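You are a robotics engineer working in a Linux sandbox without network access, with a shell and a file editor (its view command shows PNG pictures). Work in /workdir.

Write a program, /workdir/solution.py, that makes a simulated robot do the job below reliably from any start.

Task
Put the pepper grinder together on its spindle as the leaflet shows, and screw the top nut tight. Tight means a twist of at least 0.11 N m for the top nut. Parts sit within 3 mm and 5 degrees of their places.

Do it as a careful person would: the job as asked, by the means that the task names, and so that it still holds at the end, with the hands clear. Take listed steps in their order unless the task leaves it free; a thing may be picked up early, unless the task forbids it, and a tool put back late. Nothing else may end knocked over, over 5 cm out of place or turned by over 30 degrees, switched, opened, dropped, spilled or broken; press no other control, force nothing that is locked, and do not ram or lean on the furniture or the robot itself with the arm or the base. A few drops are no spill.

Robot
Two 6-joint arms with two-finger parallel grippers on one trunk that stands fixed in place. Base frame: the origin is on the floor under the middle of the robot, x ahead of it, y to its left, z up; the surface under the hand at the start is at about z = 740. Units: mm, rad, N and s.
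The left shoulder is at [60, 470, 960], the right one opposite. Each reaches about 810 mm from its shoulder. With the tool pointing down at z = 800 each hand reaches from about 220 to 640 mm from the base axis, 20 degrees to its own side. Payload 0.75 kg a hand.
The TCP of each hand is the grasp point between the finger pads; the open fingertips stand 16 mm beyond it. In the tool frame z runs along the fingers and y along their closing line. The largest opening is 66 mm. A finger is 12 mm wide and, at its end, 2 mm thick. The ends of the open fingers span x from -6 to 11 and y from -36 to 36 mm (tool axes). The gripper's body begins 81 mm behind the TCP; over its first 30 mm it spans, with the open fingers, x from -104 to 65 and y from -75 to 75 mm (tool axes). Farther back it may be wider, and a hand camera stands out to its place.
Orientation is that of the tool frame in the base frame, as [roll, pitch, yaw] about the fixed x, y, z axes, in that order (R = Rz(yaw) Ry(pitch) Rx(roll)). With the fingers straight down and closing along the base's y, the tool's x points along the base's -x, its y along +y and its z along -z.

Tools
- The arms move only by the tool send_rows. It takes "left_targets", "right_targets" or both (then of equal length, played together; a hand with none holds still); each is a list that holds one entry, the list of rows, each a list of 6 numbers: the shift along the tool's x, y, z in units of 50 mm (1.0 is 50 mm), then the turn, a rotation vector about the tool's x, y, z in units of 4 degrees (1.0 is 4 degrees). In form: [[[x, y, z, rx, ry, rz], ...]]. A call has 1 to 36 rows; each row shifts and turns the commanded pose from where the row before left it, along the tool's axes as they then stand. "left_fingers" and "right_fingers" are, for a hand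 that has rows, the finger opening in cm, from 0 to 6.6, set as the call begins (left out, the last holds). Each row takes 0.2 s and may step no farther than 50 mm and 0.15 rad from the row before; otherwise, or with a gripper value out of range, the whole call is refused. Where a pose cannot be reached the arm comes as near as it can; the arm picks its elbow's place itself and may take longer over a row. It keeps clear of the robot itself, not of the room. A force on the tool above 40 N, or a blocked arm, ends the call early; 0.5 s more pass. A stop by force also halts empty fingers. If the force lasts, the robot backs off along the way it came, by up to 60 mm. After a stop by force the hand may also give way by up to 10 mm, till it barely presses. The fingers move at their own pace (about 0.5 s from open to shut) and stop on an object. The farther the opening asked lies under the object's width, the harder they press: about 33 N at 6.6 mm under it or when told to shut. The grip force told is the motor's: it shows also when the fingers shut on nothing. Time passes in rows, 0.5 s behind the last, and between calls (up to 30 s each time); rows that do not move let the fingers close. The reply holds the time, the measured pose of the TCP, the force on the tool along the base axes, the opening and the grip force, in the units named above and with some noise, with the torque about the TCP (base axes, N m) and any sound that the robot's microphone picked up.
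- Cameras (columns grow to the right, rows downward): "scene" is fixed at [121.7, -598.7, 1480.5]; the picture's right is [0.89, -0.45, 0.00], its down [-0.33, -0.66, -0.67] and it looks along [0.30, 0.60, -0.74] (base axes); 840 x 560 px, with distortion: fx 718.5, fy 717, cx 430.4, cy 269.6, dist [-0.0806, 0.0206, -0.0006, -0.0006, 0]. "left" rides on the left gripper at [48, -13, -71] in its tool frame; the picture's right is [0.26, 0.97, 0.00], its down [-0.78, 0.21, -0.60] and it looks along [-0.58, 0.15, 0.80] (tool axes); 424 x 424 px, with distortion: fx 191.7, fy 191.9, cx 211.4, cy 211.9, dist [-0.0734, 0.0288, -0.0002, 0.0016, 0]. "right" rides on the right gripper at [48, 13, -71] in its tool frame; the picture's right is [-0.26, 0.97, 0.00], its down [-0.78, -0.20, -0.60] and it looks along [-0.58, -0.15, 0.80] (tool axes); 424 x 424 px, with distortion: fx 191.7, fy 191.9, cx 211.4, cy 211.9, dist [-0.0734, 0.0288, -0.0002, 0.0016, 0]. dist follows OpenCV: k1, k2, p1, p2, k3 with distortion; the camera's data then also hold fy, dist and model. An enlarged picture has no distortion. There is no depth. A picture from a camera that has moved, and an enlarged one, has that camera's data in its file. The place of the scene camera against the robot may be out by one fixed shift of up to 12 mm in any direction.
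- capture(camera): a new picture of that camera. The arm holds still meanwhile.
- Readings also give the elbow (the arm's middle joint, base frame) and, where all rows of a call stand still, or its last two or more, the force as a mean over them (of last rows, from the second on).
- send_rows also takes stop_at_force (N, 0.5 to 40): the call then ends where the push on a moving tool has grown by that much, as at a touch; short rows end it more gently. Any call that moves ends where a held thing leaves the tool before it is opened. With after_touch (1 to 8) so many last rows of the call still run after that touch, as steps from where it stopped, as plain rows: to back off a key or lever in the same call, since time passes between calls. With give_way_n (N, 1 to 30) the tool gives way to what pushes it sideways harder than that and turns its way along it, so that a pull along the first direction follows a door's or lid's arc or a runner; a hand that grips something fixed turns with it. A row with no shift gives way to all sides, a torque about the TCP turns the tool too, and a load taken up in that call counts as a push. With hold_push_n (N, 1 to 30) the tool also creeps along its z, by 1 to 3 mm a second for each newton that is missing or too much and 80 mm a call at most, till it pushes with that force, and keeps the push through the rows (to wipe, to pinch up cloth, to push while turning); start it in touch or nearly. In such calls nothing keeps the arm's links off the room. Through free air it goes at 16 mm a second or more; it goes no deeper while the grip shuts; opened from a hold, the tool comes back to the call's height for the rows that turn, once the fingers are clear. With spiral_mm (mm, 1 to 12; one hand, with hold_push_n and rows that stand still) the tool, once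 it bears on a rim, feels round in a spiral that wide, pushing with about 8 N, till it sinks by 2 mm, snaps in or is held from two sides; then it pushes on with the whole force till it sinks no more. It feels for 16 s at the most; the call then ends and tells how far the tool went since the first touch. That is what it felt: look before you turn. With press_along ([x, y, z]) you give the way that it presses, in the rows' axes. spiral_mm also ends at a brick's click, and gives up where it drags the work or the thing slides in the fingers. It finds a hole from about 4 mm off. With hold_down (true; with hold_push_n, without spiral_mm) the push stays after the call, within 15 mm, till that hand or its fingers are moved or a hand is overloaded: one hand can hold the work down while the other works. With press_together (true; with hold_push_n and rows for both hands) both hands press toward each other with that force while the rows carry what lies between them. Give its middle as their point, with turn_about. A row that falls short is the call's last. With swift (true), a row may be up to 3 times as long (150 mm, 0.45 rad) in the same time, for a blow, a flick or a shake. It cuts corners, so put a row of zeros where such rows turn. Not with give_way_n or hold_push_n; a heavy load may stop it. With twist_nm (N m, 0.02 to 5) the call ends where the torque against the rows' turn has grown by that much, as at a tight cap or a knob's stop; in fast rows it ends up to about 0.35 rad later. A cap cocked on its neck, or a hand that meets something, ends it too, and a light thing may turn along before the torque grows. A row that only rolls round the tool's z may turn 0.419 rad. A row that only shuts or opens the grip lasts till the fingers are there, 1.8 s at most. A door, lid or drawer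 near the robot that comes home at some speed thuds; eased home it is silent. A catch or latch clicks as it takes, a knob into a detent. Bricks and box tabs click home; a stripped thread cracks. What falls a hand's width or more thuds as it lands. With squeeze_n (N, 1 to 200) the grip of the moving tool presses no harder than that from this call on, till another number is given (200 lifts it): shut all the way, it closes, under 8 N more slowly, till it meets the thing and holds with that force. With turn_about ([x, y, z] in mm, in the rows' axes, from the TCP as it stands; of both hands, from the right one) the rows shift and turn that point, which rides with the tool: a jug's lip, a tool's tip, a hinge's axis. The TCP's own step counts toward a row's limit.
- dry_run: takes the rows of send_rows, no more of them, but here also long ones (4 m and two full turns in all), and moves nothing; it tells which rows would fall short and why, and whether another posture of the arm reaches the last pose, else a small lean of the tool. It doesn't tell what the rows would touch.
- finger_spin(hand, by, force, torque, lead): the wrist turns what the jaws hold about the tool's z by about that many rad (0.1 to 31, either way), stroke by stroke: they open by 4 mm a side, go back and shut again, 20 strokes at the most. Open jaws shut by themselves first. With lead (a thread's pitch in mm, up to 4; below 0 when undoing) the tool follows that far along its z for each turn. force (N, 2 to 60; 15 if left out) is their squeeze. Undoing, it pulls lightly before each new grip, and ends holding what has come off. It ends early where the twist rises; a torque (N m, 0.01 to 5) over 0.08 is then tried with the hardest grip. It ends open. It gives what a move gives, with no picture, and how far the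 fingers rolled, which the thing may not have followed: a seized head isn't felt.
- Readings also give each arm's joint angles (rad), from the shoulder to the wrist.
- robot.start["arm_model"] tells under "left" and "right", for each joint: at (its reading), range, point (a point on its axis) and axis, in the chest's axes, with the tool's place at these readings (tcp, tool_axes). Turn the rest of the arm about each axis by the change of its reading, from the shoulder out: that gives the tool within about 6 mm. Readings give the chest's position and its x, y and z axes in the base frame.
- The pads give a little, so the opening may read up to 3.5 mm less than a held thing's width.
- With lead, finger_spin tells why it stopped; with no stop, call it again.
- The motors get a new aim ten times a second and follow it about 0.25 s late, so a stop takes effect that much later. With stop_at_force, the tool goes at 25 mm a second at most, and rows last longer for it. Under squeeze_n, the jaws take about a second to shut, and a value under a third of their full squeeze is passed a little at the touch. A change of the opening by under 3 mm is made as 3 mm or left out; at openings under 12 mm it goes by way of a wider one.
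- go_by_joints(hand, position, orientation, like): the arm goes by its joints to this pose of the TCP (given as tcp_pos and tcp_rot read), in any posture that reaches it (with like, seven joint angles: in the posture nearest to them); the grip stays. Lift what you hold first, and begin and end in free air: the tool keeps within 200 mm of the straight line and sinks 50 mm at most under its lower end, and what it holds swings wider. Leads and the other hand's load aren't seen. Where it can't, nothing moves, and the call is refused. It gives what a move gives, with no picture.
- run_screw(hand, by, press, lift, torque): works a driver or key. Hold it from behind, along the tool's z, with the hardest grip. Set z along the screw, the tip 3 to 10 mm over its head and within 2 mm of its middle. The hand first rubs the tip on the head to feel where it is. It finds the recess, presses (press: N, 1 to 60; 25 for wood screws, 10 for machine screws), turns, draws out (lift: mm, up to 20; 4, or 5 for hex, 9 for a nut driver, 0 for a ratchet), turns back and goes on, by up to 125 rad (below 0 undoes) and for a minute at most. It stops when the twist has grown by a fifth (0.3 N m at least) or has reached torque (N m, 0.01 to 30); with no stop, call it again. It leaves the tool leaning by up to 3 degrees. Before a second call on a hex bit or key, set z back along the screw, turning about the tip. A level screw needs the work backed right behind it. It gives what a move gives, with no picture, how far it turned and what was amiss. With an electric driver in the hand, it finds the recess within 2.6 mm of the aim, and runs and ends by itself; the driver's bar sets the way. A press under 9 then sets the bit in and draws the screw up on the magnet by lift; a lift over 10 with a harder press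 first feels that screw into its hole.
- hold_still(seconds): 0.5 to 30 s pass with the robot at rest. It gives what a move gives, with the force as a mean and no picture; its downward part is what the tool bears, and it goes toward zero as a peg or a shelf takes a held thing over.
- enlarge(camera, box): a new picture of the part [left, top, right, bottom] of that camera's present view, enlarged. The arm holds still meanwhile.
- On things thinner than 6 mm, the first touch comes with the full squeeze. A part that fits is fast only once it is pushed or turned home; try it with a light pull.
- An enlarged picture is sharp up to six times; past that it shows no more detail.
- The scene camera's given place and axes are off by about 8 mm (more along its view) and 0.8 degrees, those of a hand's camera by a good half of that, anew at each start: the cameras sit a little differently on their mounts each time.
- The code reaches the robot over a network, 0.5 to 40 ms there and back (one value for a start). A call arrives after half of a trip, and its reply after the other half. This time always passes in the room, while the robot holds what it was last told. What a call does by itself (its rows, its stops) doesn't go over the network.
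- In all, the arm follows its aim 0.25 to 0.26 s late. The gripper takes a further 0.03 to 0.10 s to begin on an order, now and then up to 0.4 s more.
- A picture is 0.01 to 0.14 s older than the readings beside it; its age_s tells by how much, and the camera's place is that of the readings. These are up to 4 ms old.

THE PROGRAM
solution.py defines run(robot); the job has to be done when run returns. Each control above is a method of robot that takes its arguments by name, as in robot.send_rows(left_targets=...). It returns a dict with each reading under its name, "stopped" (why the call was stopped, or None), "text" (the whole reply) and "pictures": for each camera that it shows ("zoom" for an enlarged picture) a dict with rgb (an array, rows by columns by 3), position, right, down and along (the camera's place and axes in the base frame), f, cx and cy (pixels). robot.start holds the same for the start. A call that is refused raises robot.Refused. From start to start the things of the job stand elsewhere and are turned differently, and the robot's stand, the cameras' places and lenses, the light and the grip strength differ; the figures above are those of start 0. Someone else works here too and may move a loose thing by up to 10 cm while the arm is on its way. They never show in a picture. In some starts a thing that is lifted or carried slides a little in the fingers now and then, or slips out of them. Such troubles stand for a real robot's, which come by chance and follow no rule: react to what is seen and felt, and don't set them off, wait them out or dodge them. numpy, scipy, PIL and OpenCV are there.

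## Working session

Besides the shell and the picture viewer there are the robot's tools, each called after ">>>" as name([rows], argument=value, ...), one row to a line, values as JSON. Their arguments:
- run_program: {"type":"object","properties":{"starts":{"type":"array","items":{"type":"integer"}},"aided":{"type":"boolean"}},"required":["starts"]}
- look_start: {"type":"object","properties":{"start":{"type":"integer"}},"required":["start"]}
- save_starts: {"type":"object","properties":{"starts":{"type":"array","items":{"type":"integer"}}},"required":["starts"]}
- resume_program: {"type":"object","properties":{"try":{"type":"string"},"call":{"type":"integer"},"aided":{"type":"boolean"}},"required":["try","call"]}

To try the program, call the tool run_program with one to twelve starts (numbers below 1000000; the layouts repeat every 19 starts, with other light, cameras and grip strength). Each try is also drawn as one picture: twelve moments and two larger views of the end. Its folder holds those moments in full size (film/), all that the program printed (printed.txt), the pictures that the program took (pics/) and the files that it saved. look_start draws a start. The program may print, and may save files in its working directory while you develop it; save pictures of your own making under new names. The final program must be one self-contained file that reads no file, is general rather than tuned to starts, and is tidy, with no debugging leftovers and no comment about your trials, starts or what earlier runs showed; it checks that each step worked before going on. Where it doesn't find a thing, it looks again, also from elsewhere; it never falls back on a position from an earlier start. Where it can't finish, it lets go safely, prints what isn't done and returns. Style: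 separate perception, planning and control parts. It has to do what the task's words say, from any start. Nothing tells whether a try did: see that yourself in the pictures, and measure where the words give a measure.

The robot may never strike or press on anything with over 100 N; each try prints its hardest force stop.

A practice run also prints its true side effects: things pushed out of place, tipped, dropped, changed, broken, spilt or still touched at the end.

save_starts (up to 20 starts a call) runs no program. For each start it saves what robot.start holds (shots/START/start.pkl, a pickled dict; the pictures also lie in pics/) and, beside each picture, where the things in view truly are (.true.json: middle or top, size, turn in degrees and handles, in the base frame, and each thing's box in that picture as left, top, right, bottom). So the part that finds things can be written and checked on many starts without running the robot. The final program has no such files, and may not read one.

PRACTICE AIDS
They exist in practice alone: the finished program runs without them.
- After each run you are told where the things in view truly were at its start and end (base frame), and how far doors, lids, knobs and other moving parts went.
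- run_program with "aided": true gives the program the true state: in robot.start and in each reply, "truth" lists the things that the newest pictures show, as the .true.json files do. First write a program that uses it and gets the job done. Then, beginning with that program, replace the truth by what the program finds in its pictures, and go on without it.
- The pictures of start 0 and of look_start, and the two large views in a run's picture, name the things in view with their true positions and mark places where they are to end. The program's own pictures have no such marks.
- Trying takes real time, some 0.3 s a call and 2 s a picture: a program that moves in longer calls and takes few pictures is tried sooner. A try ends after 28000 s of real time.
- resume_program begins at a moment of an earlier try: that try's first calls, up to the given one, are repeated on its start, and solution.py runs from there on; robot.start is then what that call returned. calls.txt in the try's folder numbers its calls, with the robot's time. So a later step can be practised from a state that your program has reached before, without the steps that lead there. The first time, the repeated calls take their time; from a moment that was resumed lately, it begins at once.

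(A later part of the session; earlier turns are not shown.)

View /workdir/view/scenes0.png

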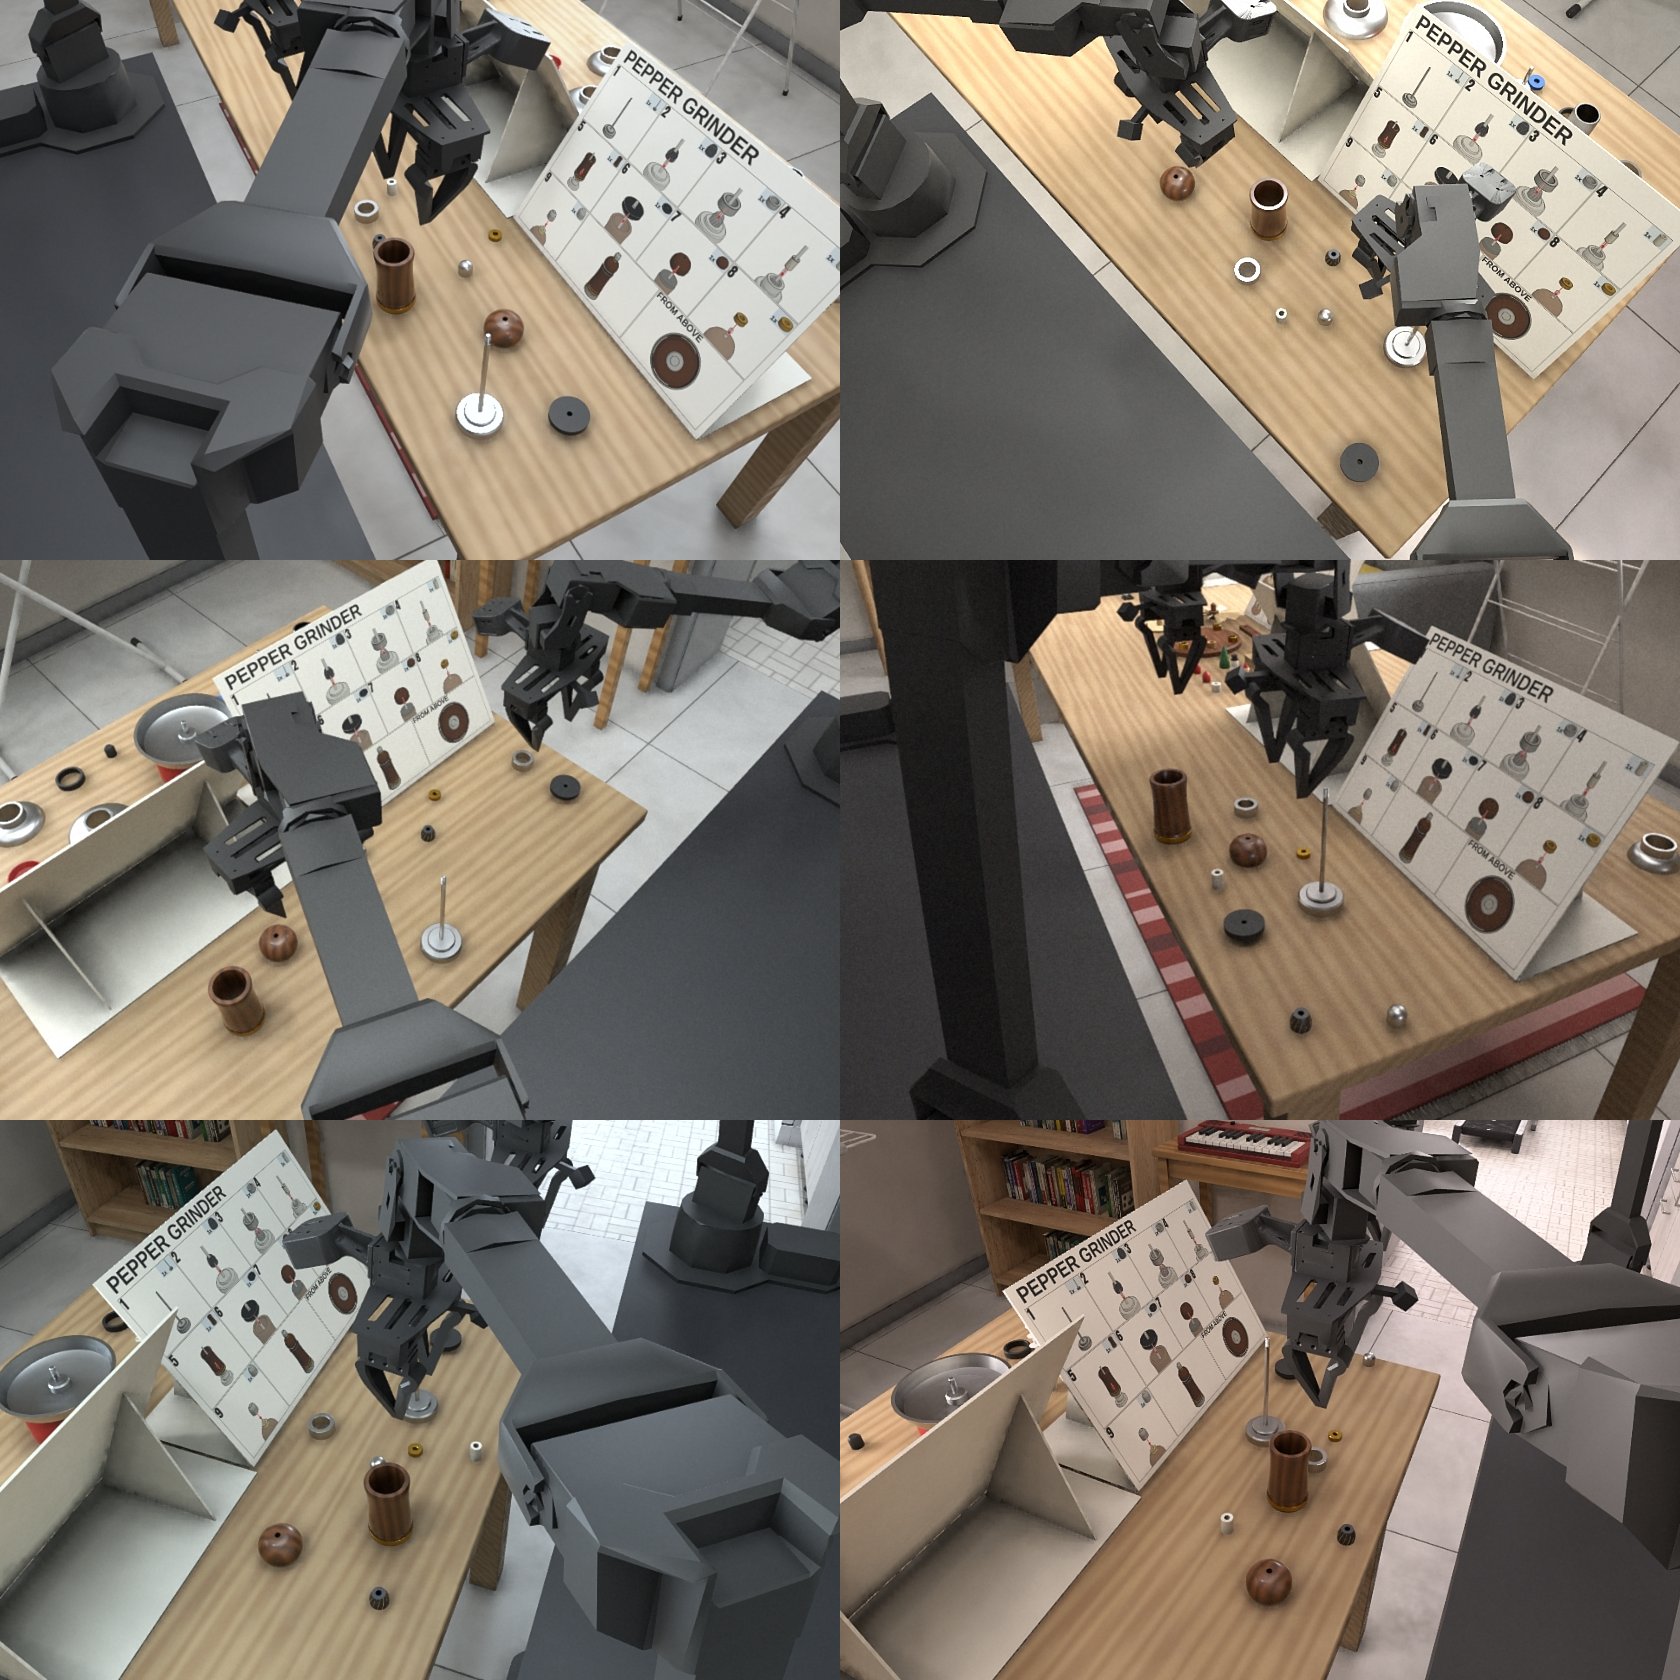

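View /workdir/view/scenes1.png

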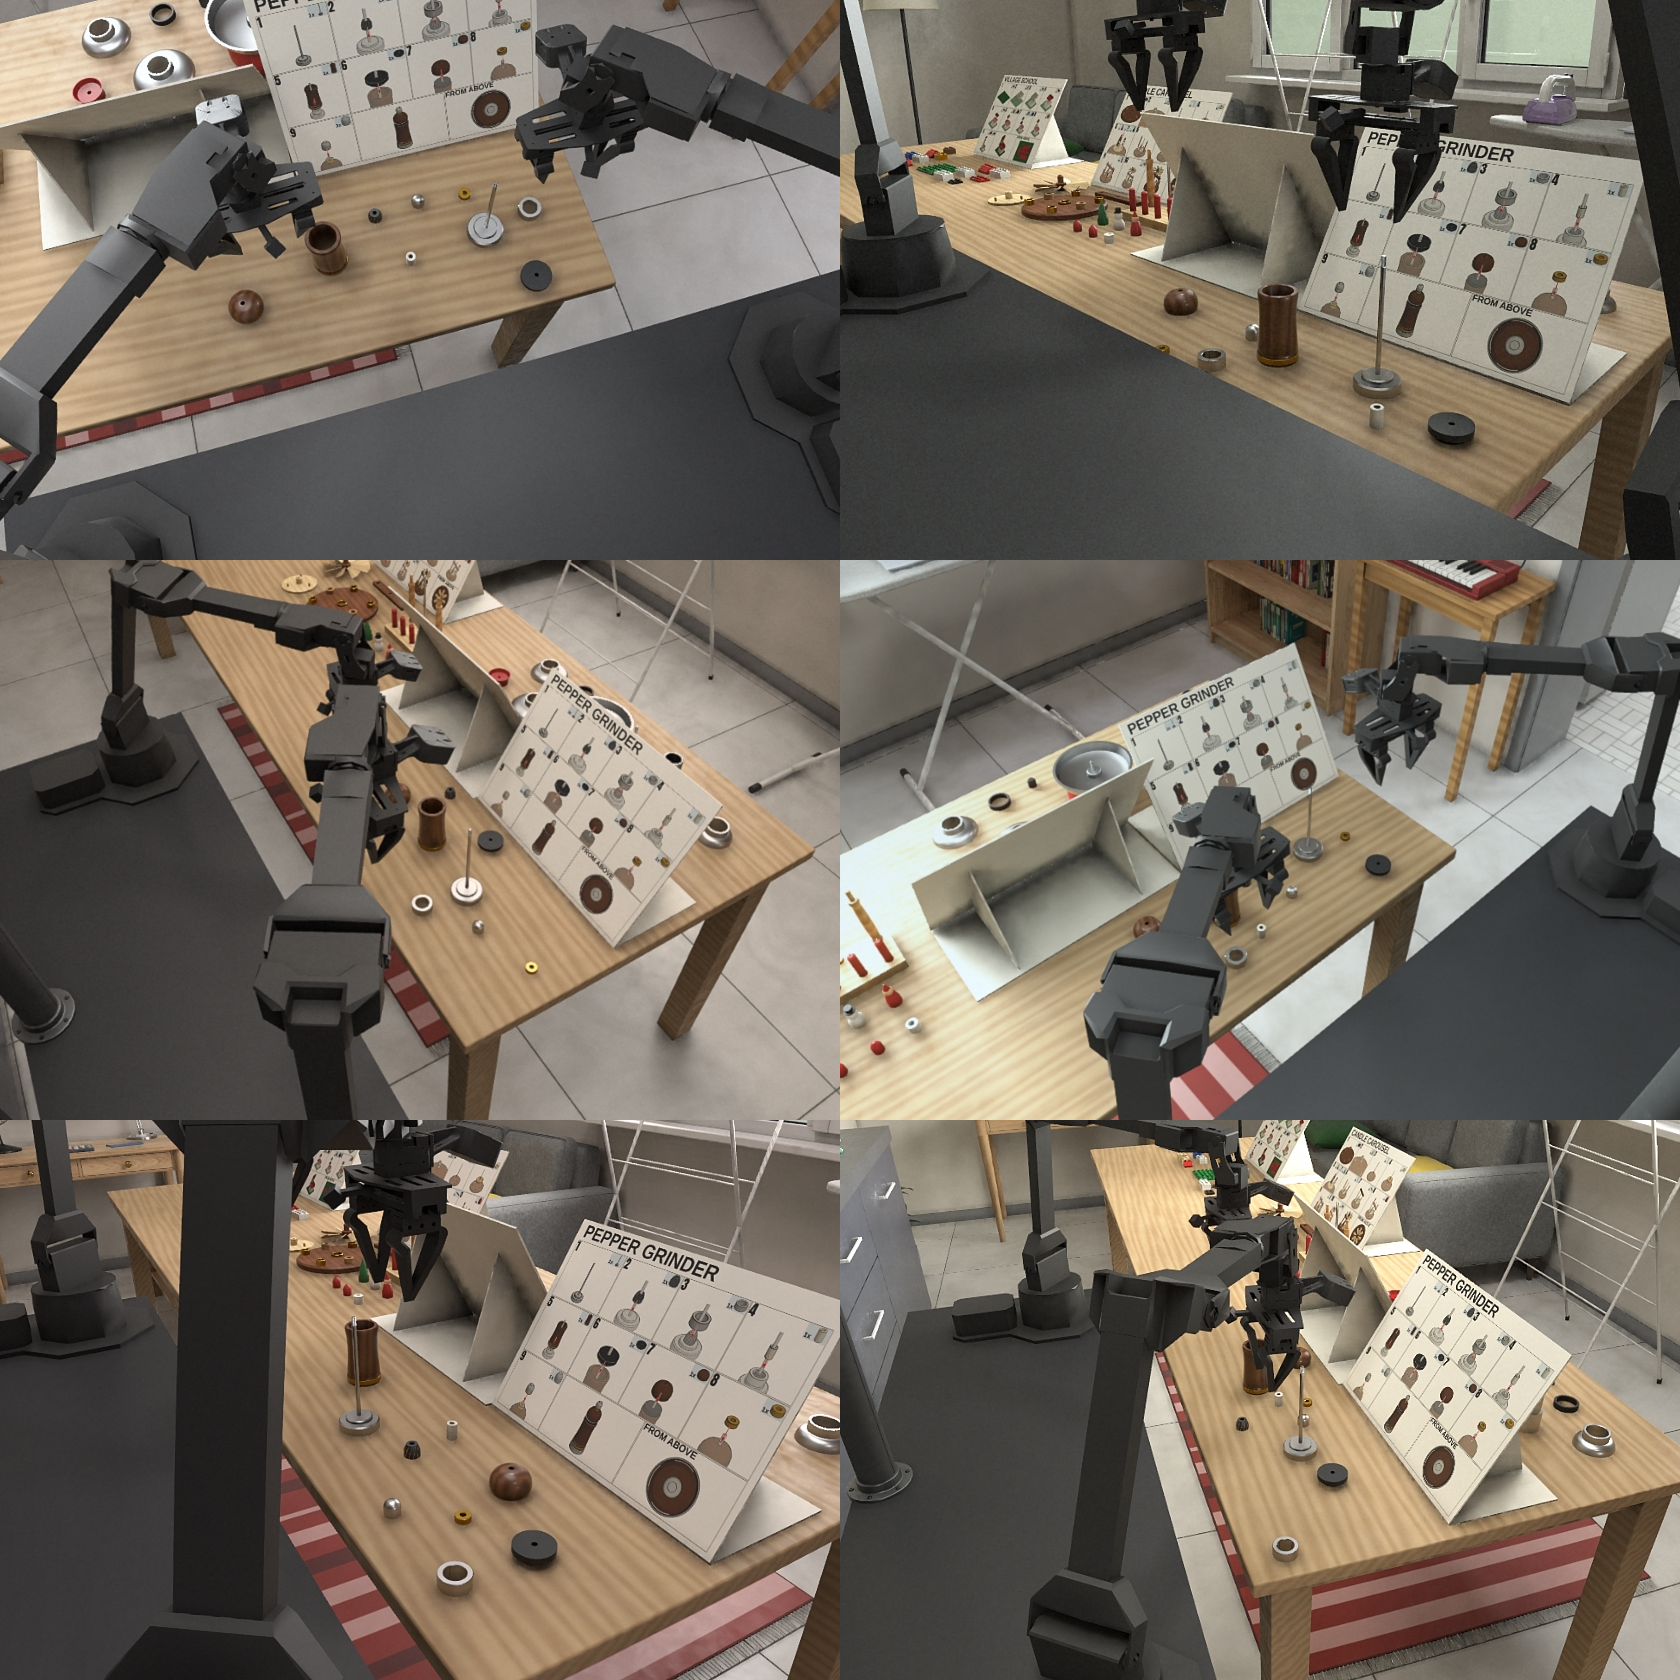

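View /workdir/view/scenes2.png

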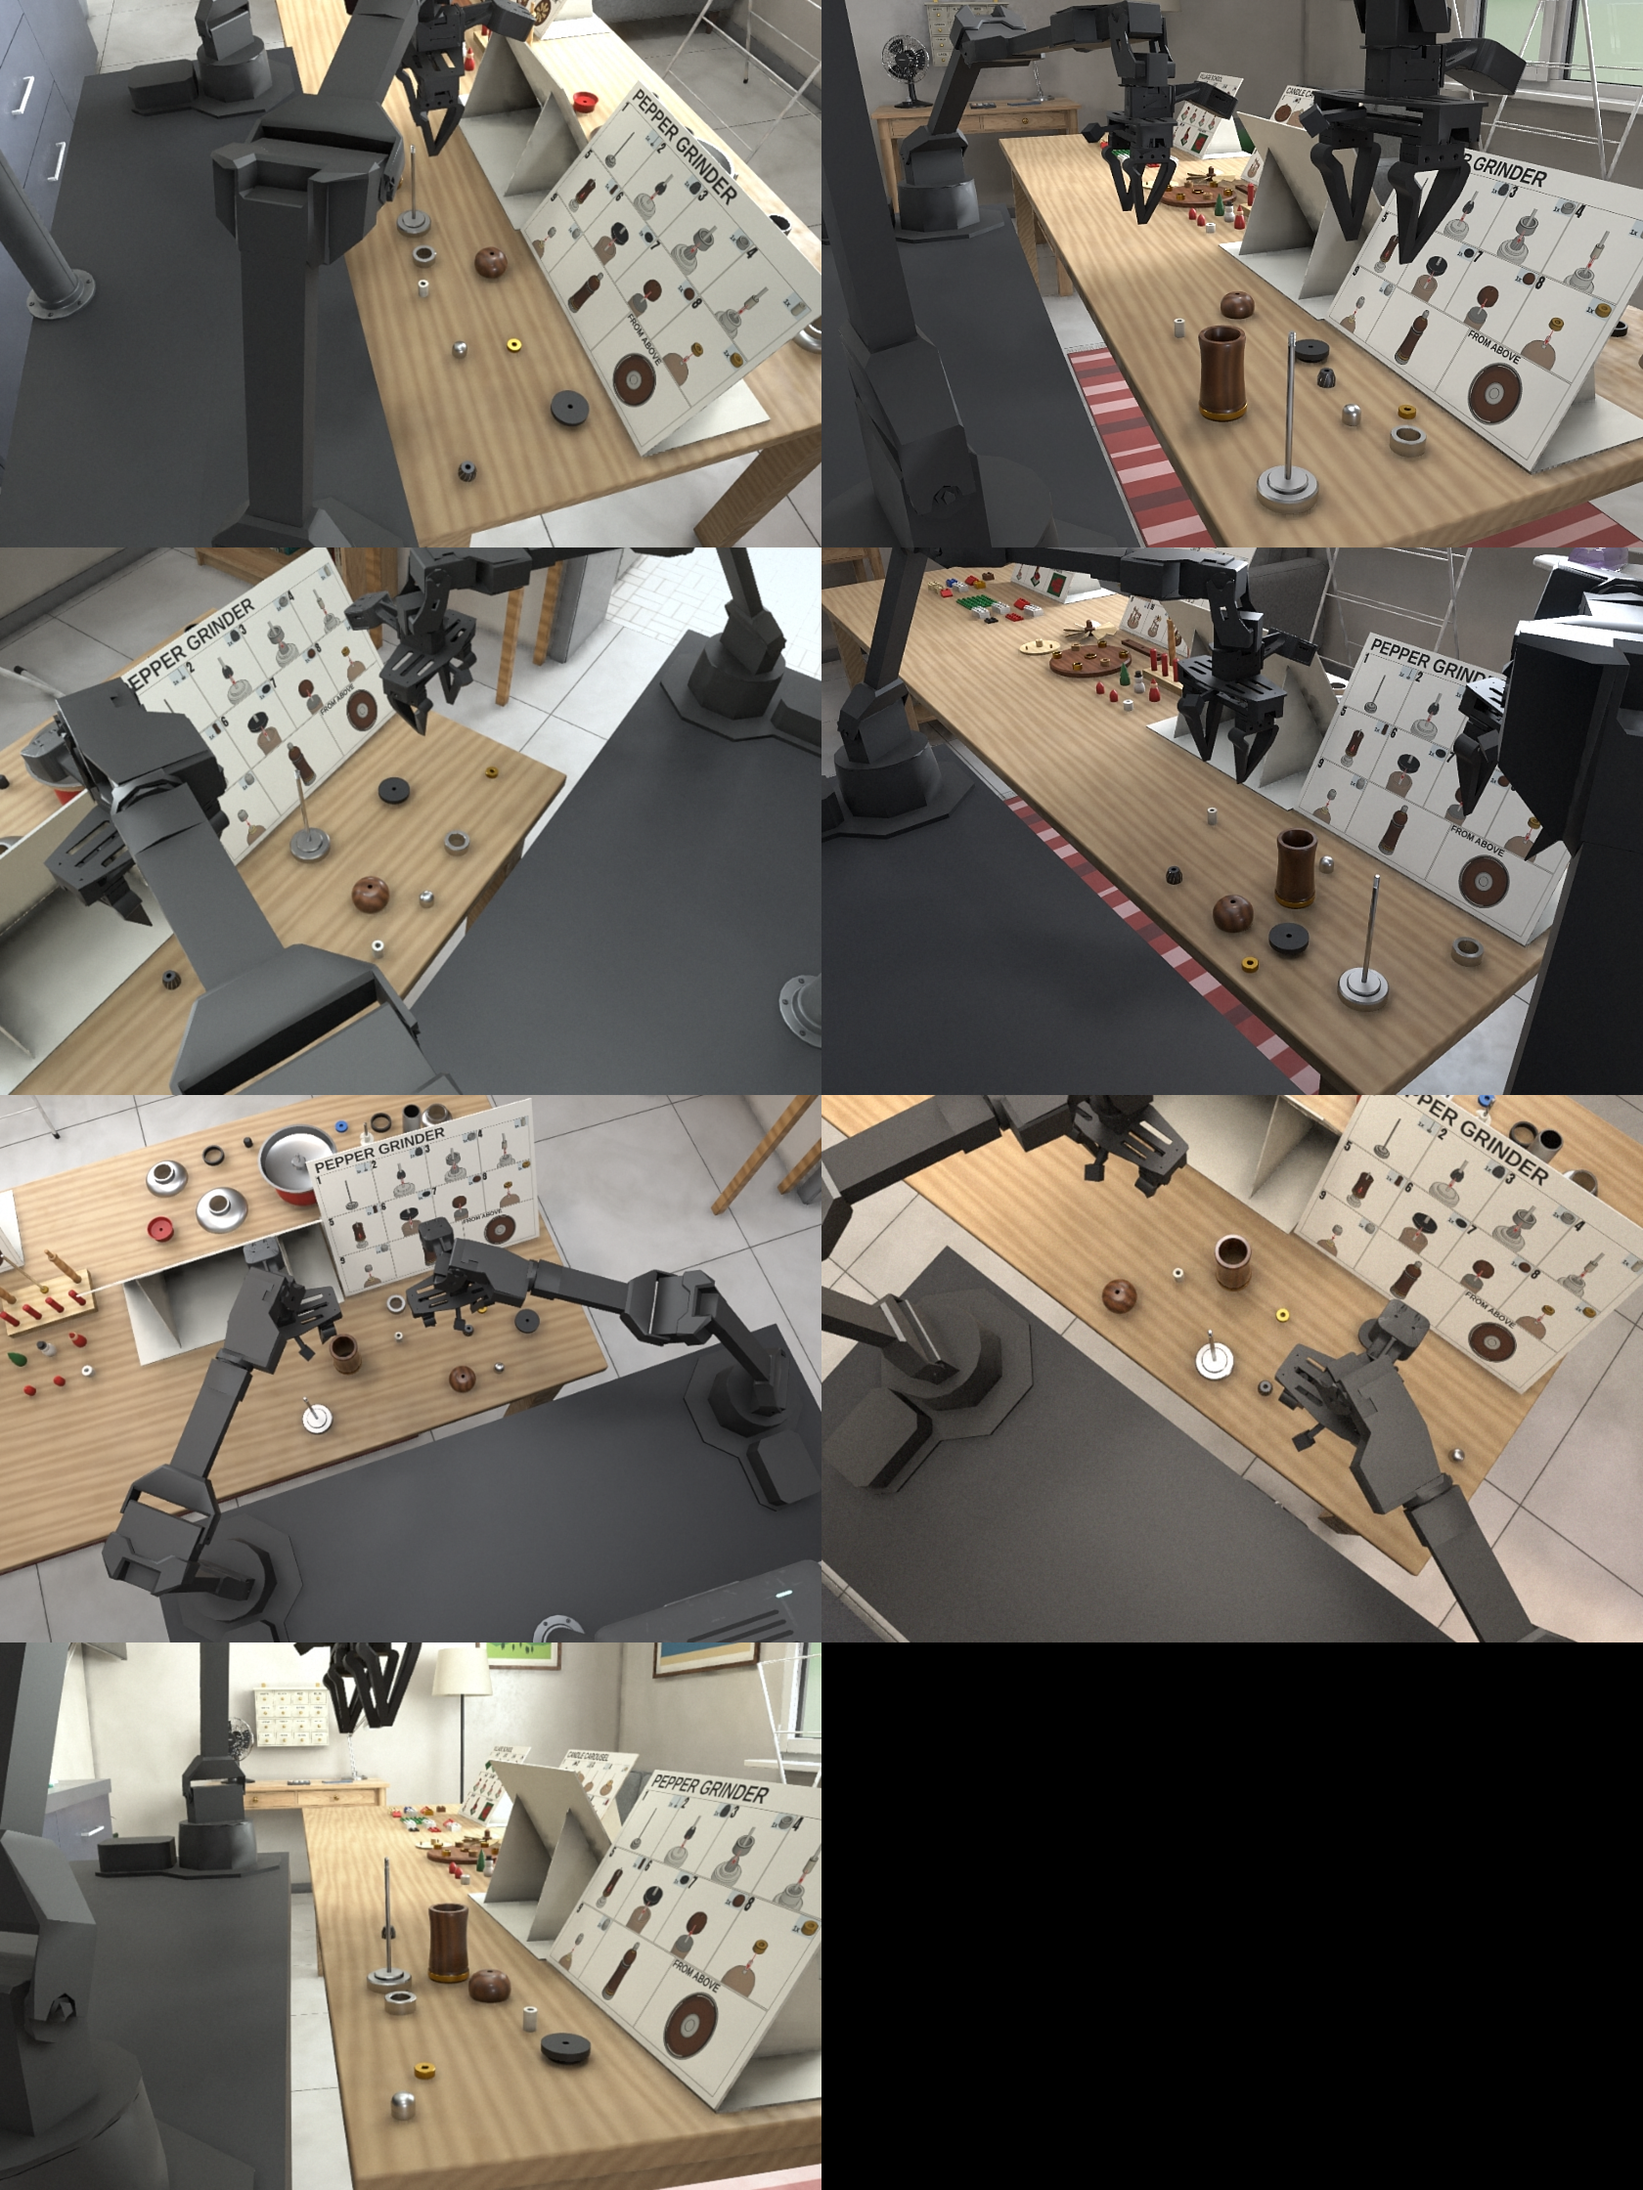

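```bash
cd /workdir; cat > solution.py <<'EOF'
import numpy as np, cv2, pickle
def proj(p, X):
    d=np.array(X,float)-p['position']
    x=d@p['right']/(d@p['along']); y=d@p['down']/(d@p['along'])
    r2=x*x+y*y; k=p['dist']; s=1+k[0]*r2+k[1]*r2*r2
    return p['cx']+p['f']*x*s, p['cy']+p['fy']*y*s
def run(robot):
    print([m for m in dir(robot) if not m.startswith('_')])
    s=robot.start
    print(s.keys())
    p=s['pictures']['scene']
    for box in ([520,130,840,480],[560,150,700,290],[660,150,800,290],[700,200,840,340],[530,230,670,370],[600,260,740,400],[690,280,830,420]):
        r=robot.enlarge(camera='scene',box=box)
        print({k:(v if k!='rgb' else v.shape) for k,v in r['pictures']['zoom'].items()})
    print(r['text']); print(r.keys())
    for t in s['truth']['things'] if isinstance(s['truth'],dict) else s['truth']:
        print(t)
        if t['name']=='leaflet': continue
        u,v=proj(p,t['centre'])
        h=max(45,t['size'][2]*0.65)
        try:
            r=robot.enlarge(camera='scene',box=[int(u-h),int(v-h),int(u+h),int(v+h)])
        except robot.Refused as e: print(e)
EOF
```

```text
(no output)
```

>>> run_program(starts=[13], aided=true)

```text
start 13: the program ran to its end; ended at 0 s after 16 calls; force stops 0; side effects: none; picture: runs/002_start13/film.png
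truly, at the start (base frame, mm): pepper grinder foot middle [346.0, -307.0, 823.0], turned -32.0 degrees; cone burr middle [486.0, -128.0, 749.0], turned -48.0 degrees; ring burr middle [496.0, -284.0, 748.0], turned -79.0 degrees; spindle bush middle [364.0, 77.0, 752.0], turned 85.0 degrees; pepper grinder barrel middle [347.0, -139.0, 787.0], turned 155.0 degrees; spindle guide middle [504.0, -54.0, 747.0], turned 4.0 degrees; pepper grinder head middle [471.0, 124.0, 756.0], turned 179.0 degrees; brass collar middle [534.0, -229.0, 744.0], turned 173.0 degrees; top nut middle [469.0, -217.0, 750.0], turned -51.0 degrees; leaflet middle [674.0, -165.0, 873.0], turned -90.0 degrees
truly, at the end (base frame, mm): pepper grinder foot middle [346.0, -307.0, 823.0], turned -32.0 degrees; cone burr middle [486.0, -128.0, 749.0], turned -48.0 degrees; ring burr middle [496.0, -284.0, 748.0], turned -79.0 degrees; spindle bush middle [364.0, 77.0, 752.0], turned 85.0 degrees; pepper grinder barrel middle [347.0, -139.0, 787.0], turned 155.0 degrees; spindle guide middle [504.0, -54.0, 747.0], turned 4.0 degrees; pepper grinder head middle [471.0, 124.0, 756.0], turned 179.0 degrees; brass collar middle [534.0, -229.0, 744.0], turned 173.0 degrees; top nut middle [469.0, -217.0, 750.0], turned -51.0 degrees; leaflet middle [674.0, -165.0, 873.0], turned -90.0 degrees
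y([-0.1206, -0.2938, -0.9482]), 'along': array([ 0.3601,  0.8772, -0.3176]), 'f': 2813.2, 'cx': -938.5, 'cy': 279.6, 'age_s': 0.112, 'rgb': (564, 840, 3)}
{'position': array([  88.2, -808.6, 1152. ]), 'right': array([ 0.9251, -0.3797,  0.    ]), 'down': array([-0.1206, -0.2938, -0.9482]), 'along': array([ 0.3601,  0.8772, -0.3176]), 'f': 2859.8, 'cx': -261.0, 'cy': 159.1, 'age_s': 0.075, 'rgb': (564, 840, 3)}
{'position': array([  88.2, -808.6, 1152. ]), 'right': array([ 0.9251, -0.3797,  0.    ]), 'down': array([-0.1206, -0.2938, -0.9482]), 'along': array([ 0.3601,  0.8772, -0.3176]), 'f': 2838.8, 'cx': -539.8, 'cy': 38.1, 'age_s': 0.105, 'rgb': (564, 840, 3)}
{'position': array([  88.2, -808.6, 1152. ]), 'right': array([ 0.9251, -0.3797,  0.    ]), 'down': array([-0.1206, -0.2938, -0.9482]), 'along': array([ 0.3601,  0.8772, -0.3176]), 'f': 2803.0, 'cx': -894.7, 'cy': -41.5, 'age_s': 0.068, 'rgb': (564, 840, 3)}
3.90 times; it has an f, cx and cy of its own
dict_keys(['stopped', 'text', '3.90 times; it has an f, cx and cy of its own', 'truth', 'pictures'])
{'name': 'pepper grinder foot', 'centre': [346.0, -307.0, 823.0], 'size': [58.0, 58.0, 167.0], 'yaw': -32.0, 'tilt': 0, 'foot_top_z': [740.0, 907.0]}
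{'name': 'cone burr', 'centre': [486.0, -128.0, 749.0], 'size': [22.0, 22.0, 18.0], 'yaw': -48.0, 'tilt': 0, 'foot_top_z': [740.0, 758.0]}
{'name': 'ring burr', 'centre': [496.0, -284.0, 748.0], 'size': [37.0, 35.0, 16.0], 'yaw': -79.0, 'tilt': 0, 'foot_top_z': [740.0, 756.0]}
{'name': 'spindle bush', 'centre': [364.0, 77.0, 752.0], 'size': [15.0, 15.0, 24.0], 'yaw': 85.0, 'tilt': 0, 'foot_top_z': [740.0, 764.0]}
{'name': 'pepper grinder barrel', 'centre': [347.0, -139.0, 787.0], 'size': [52.0, 52.0, 95.0], 'yaw': 155.0, 'tilt': 0, 'foot_top_z': [740.0, 835.0]}
{'name': 'spindle guide', 'centre': [504.0, -54.0, 747.0], 'size': [49.0, 47.0, 15.0], 'yaw': 4.0, 'tilt': 0, 'foot_top_z': [740.0, 755.0]}
{'name': 'pepper grinder head', 'centre': [471.0, 124.0, 756.0], 'size': [52.0, 49.0, 32.0], 'yaw': 179.0, 'tilt': 0, 'foot_top_z': [740.0, 772.0]}
{'name': 'brass collar', 'centre': [534.0, -229.0, 744.0], 'size': [20.0, 20.0, 8.0], 'yaw': 173.0, 'tilt': 0, 'foot_top_z': [740.0, 748.0]}
{'name': 'top nut', 'centre': [469.0, -217.0, 750.0], 'size': [21.0, 21.0, 20.0], 'yaw': -51.0, 'tilt': 0, 'foot_top_z': [740.0, 760.0]}
{'name': 'leaflet', 'centre': [674.0, -165.0, 873.0], 'size': [420.0, 193.0, 265.0], 'yaw': -90.0, 'tilt': 0, 'foot_top_z': [740.0, 1005.0]}
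```

```bash
cd /workdir; ls -R runs/002_start13; head -c 1500 runs/002_start13/printed.txt; cat runs/002_start13/calls.txt; python3 -c "
from PIL import Image
import glob
f=sorted(glob.glob('runs/002_start13/pics/*zoom*.png'))
print(f)
def sheet(fs,out,c=2):
    ims=[Image.open(x) for x in fs]
    w=max(i.width for i in ims);h=max(i.height for i in ims)
    W=Image.new('RGB',(w*c,h*((len(ims)+c-1)//c)))
    for i,m in enumerate(ims): W.paste(m,((i%c)*w,(i//c)*h))
    W.save(out)
sheet(f[1:7],'view/a.png'); sheet(f[7:],'view/b.png')
"
```

```text
runs/002_start13:
calls.txt
film
film.png
pics
printed.txt
solution.py

runs/002_start13/film:
00_0s.png
01_0s.png
02_0s.png
03_0s.png
04_0s.png
05_0s.png
06_0s.png
07_0s.png
08_0s.png
09_0s.png
10_0s.png
11_0s.png

runs/002_start13/pics:
000_left.json
000_left.png
000_right.json
000_right.png
000_scene.json
000_scene.png
001_zoom.json
001_zoom.png
002_zoom.json
002_zoom.png
003_zoom.json
003_zoom.png
004_zoom.json
004_zoom.png
005_zoom.json
005_zoom.png
006_zoom.json
006_zoom.png
007_zoom.json
007_zoom.png
008_zoom.json
008_zoom.png
009_zoom.json
009_zoom.png
010_zoom.json
010_zoom.png
011_zoom.json
011_zoom.png
012_zoom.json
012_zoom.png
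013_zoom.json
013_zoom.png
014_zoom.json
014_zoom.png
015_zoom.json
015_zoom.png
016_zoom.json
016_zoom.png
['Refused', 'start']
dict_keys(['stopped', 'text', 'time_s', 'left_tcp_pos', 'left_tcp_rot', 'left_contact_force', 'left_torque', 'left_opening', 'left_finger_force', 'left_joint angles', 'left_elbow', 'right_tcp_pos', 'right_tcp_rot', 'right_contact_force', 'right_torque', 'right_opening', 'right_finger_force', 'right_joint angles', 'right_elbow', 'chest position', 'chest axes', 'truth', 'pictures', 'arm_model'])
{'position': array([  88.2, -808.6, 1152. ]), 'right': array([ 0.9251, -0.3797,  0.    ]), 'down': array([-0.1206, -0.2938, -0.9482]), 'along': array([ 0.3601,  0.8772, -0.3176]), 'f': 1120.4, 'cx': 129.7, 'cy': 224.1, 'age_s': 0.089, 'rgb': (564, 840, 3)}
{'position': array([  88.2, -808.6, 1152. ]), 'right': array([ 0.9251, -0.3797,  0.    ]), 'down': array([-0.1206, -0.2938, -0.9482]), 'along': array([ 0.3601,  0.8772, -0.3176]), 'f': 2851.0, 'cx': -380.5, 'cy': 481.8, 'age_s': 0.119, 'rgb': (564, 840, 3)}
{'position': array([  88.2, -808.6, 1152. ]), 'right': array([ 0.9251, -0.3797,  0.    ]), 'down': array([-0.1206, -0.2938, -0.9482]), 'along': array([ 0.3601,  0.8772, -0.3176]), 'f': 2823.4, 'cx': -779.0, 'cy': 481.5, 'age_s': 0.082, 'rgb': (564, 840, 3)}
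{'position': array([  88.2, -808.6, 1152. ]), 'right': array([ 0.9251, -0.3797,  0.    ]), 'down': array([-0.1206, -0.2938, -0.9482]), 'along': array([ 0.3601,  0.8772, -0.3176]), 'f': 2813.2, 'cx': -938.5, 'cy': 279.6, 'age_s': 0.112, 'rgb': (564, 840, 3)}
{'position': array([  88.2, -808.6, 1152. ]), 'righ1 0.0 s enlarge
2 0.1 s enlarge
3 0.1 s enlarge
4 0.1 s enlarge
5 0.2 s enlarge
6 0.2 s enlarge
7 0.2 s enlarge
8 0.2 s enlarge
9 0.3 s enlarge
10 0.3 s enlarge
11 0.3 s enlarge
12 0.3 s enlarge
13 0.4 s enlarge
14 0.4 s enlarge
15 0.4 s enlarge
16 0.5 s enlarge
['runs/002_start13/pics/001_zoom.png', 'runs/002_start13/pics/002_zoom.png', 'runs/002_start13/pics/003_zoom.png', 'runs/002_start13/pics/004_zoom.png', 'runs/002_start13/pics/005_zoom.png', 'runs/002_start13/pics/006_zoom.png', 'runs/002_start13/pics/007_zoom.png', 'runs/002_start13/pics/008_zoom.png', 'runs/002_start13/pics/009_zoom.png', 'runs/002_start13/pics/010_zoom.png', 'runs/002_start13/pics/011_zoom.png', 'runs/002_start13/pics/012_zoom.png', 'runs/002_start13/pics/013_zoom.png', 'runs/002_start13/pics/014_zoom.png', 'runs/002_start13/pics/015_zoom.png', 'runs/002_start13/pics/016_zoom.png']
```

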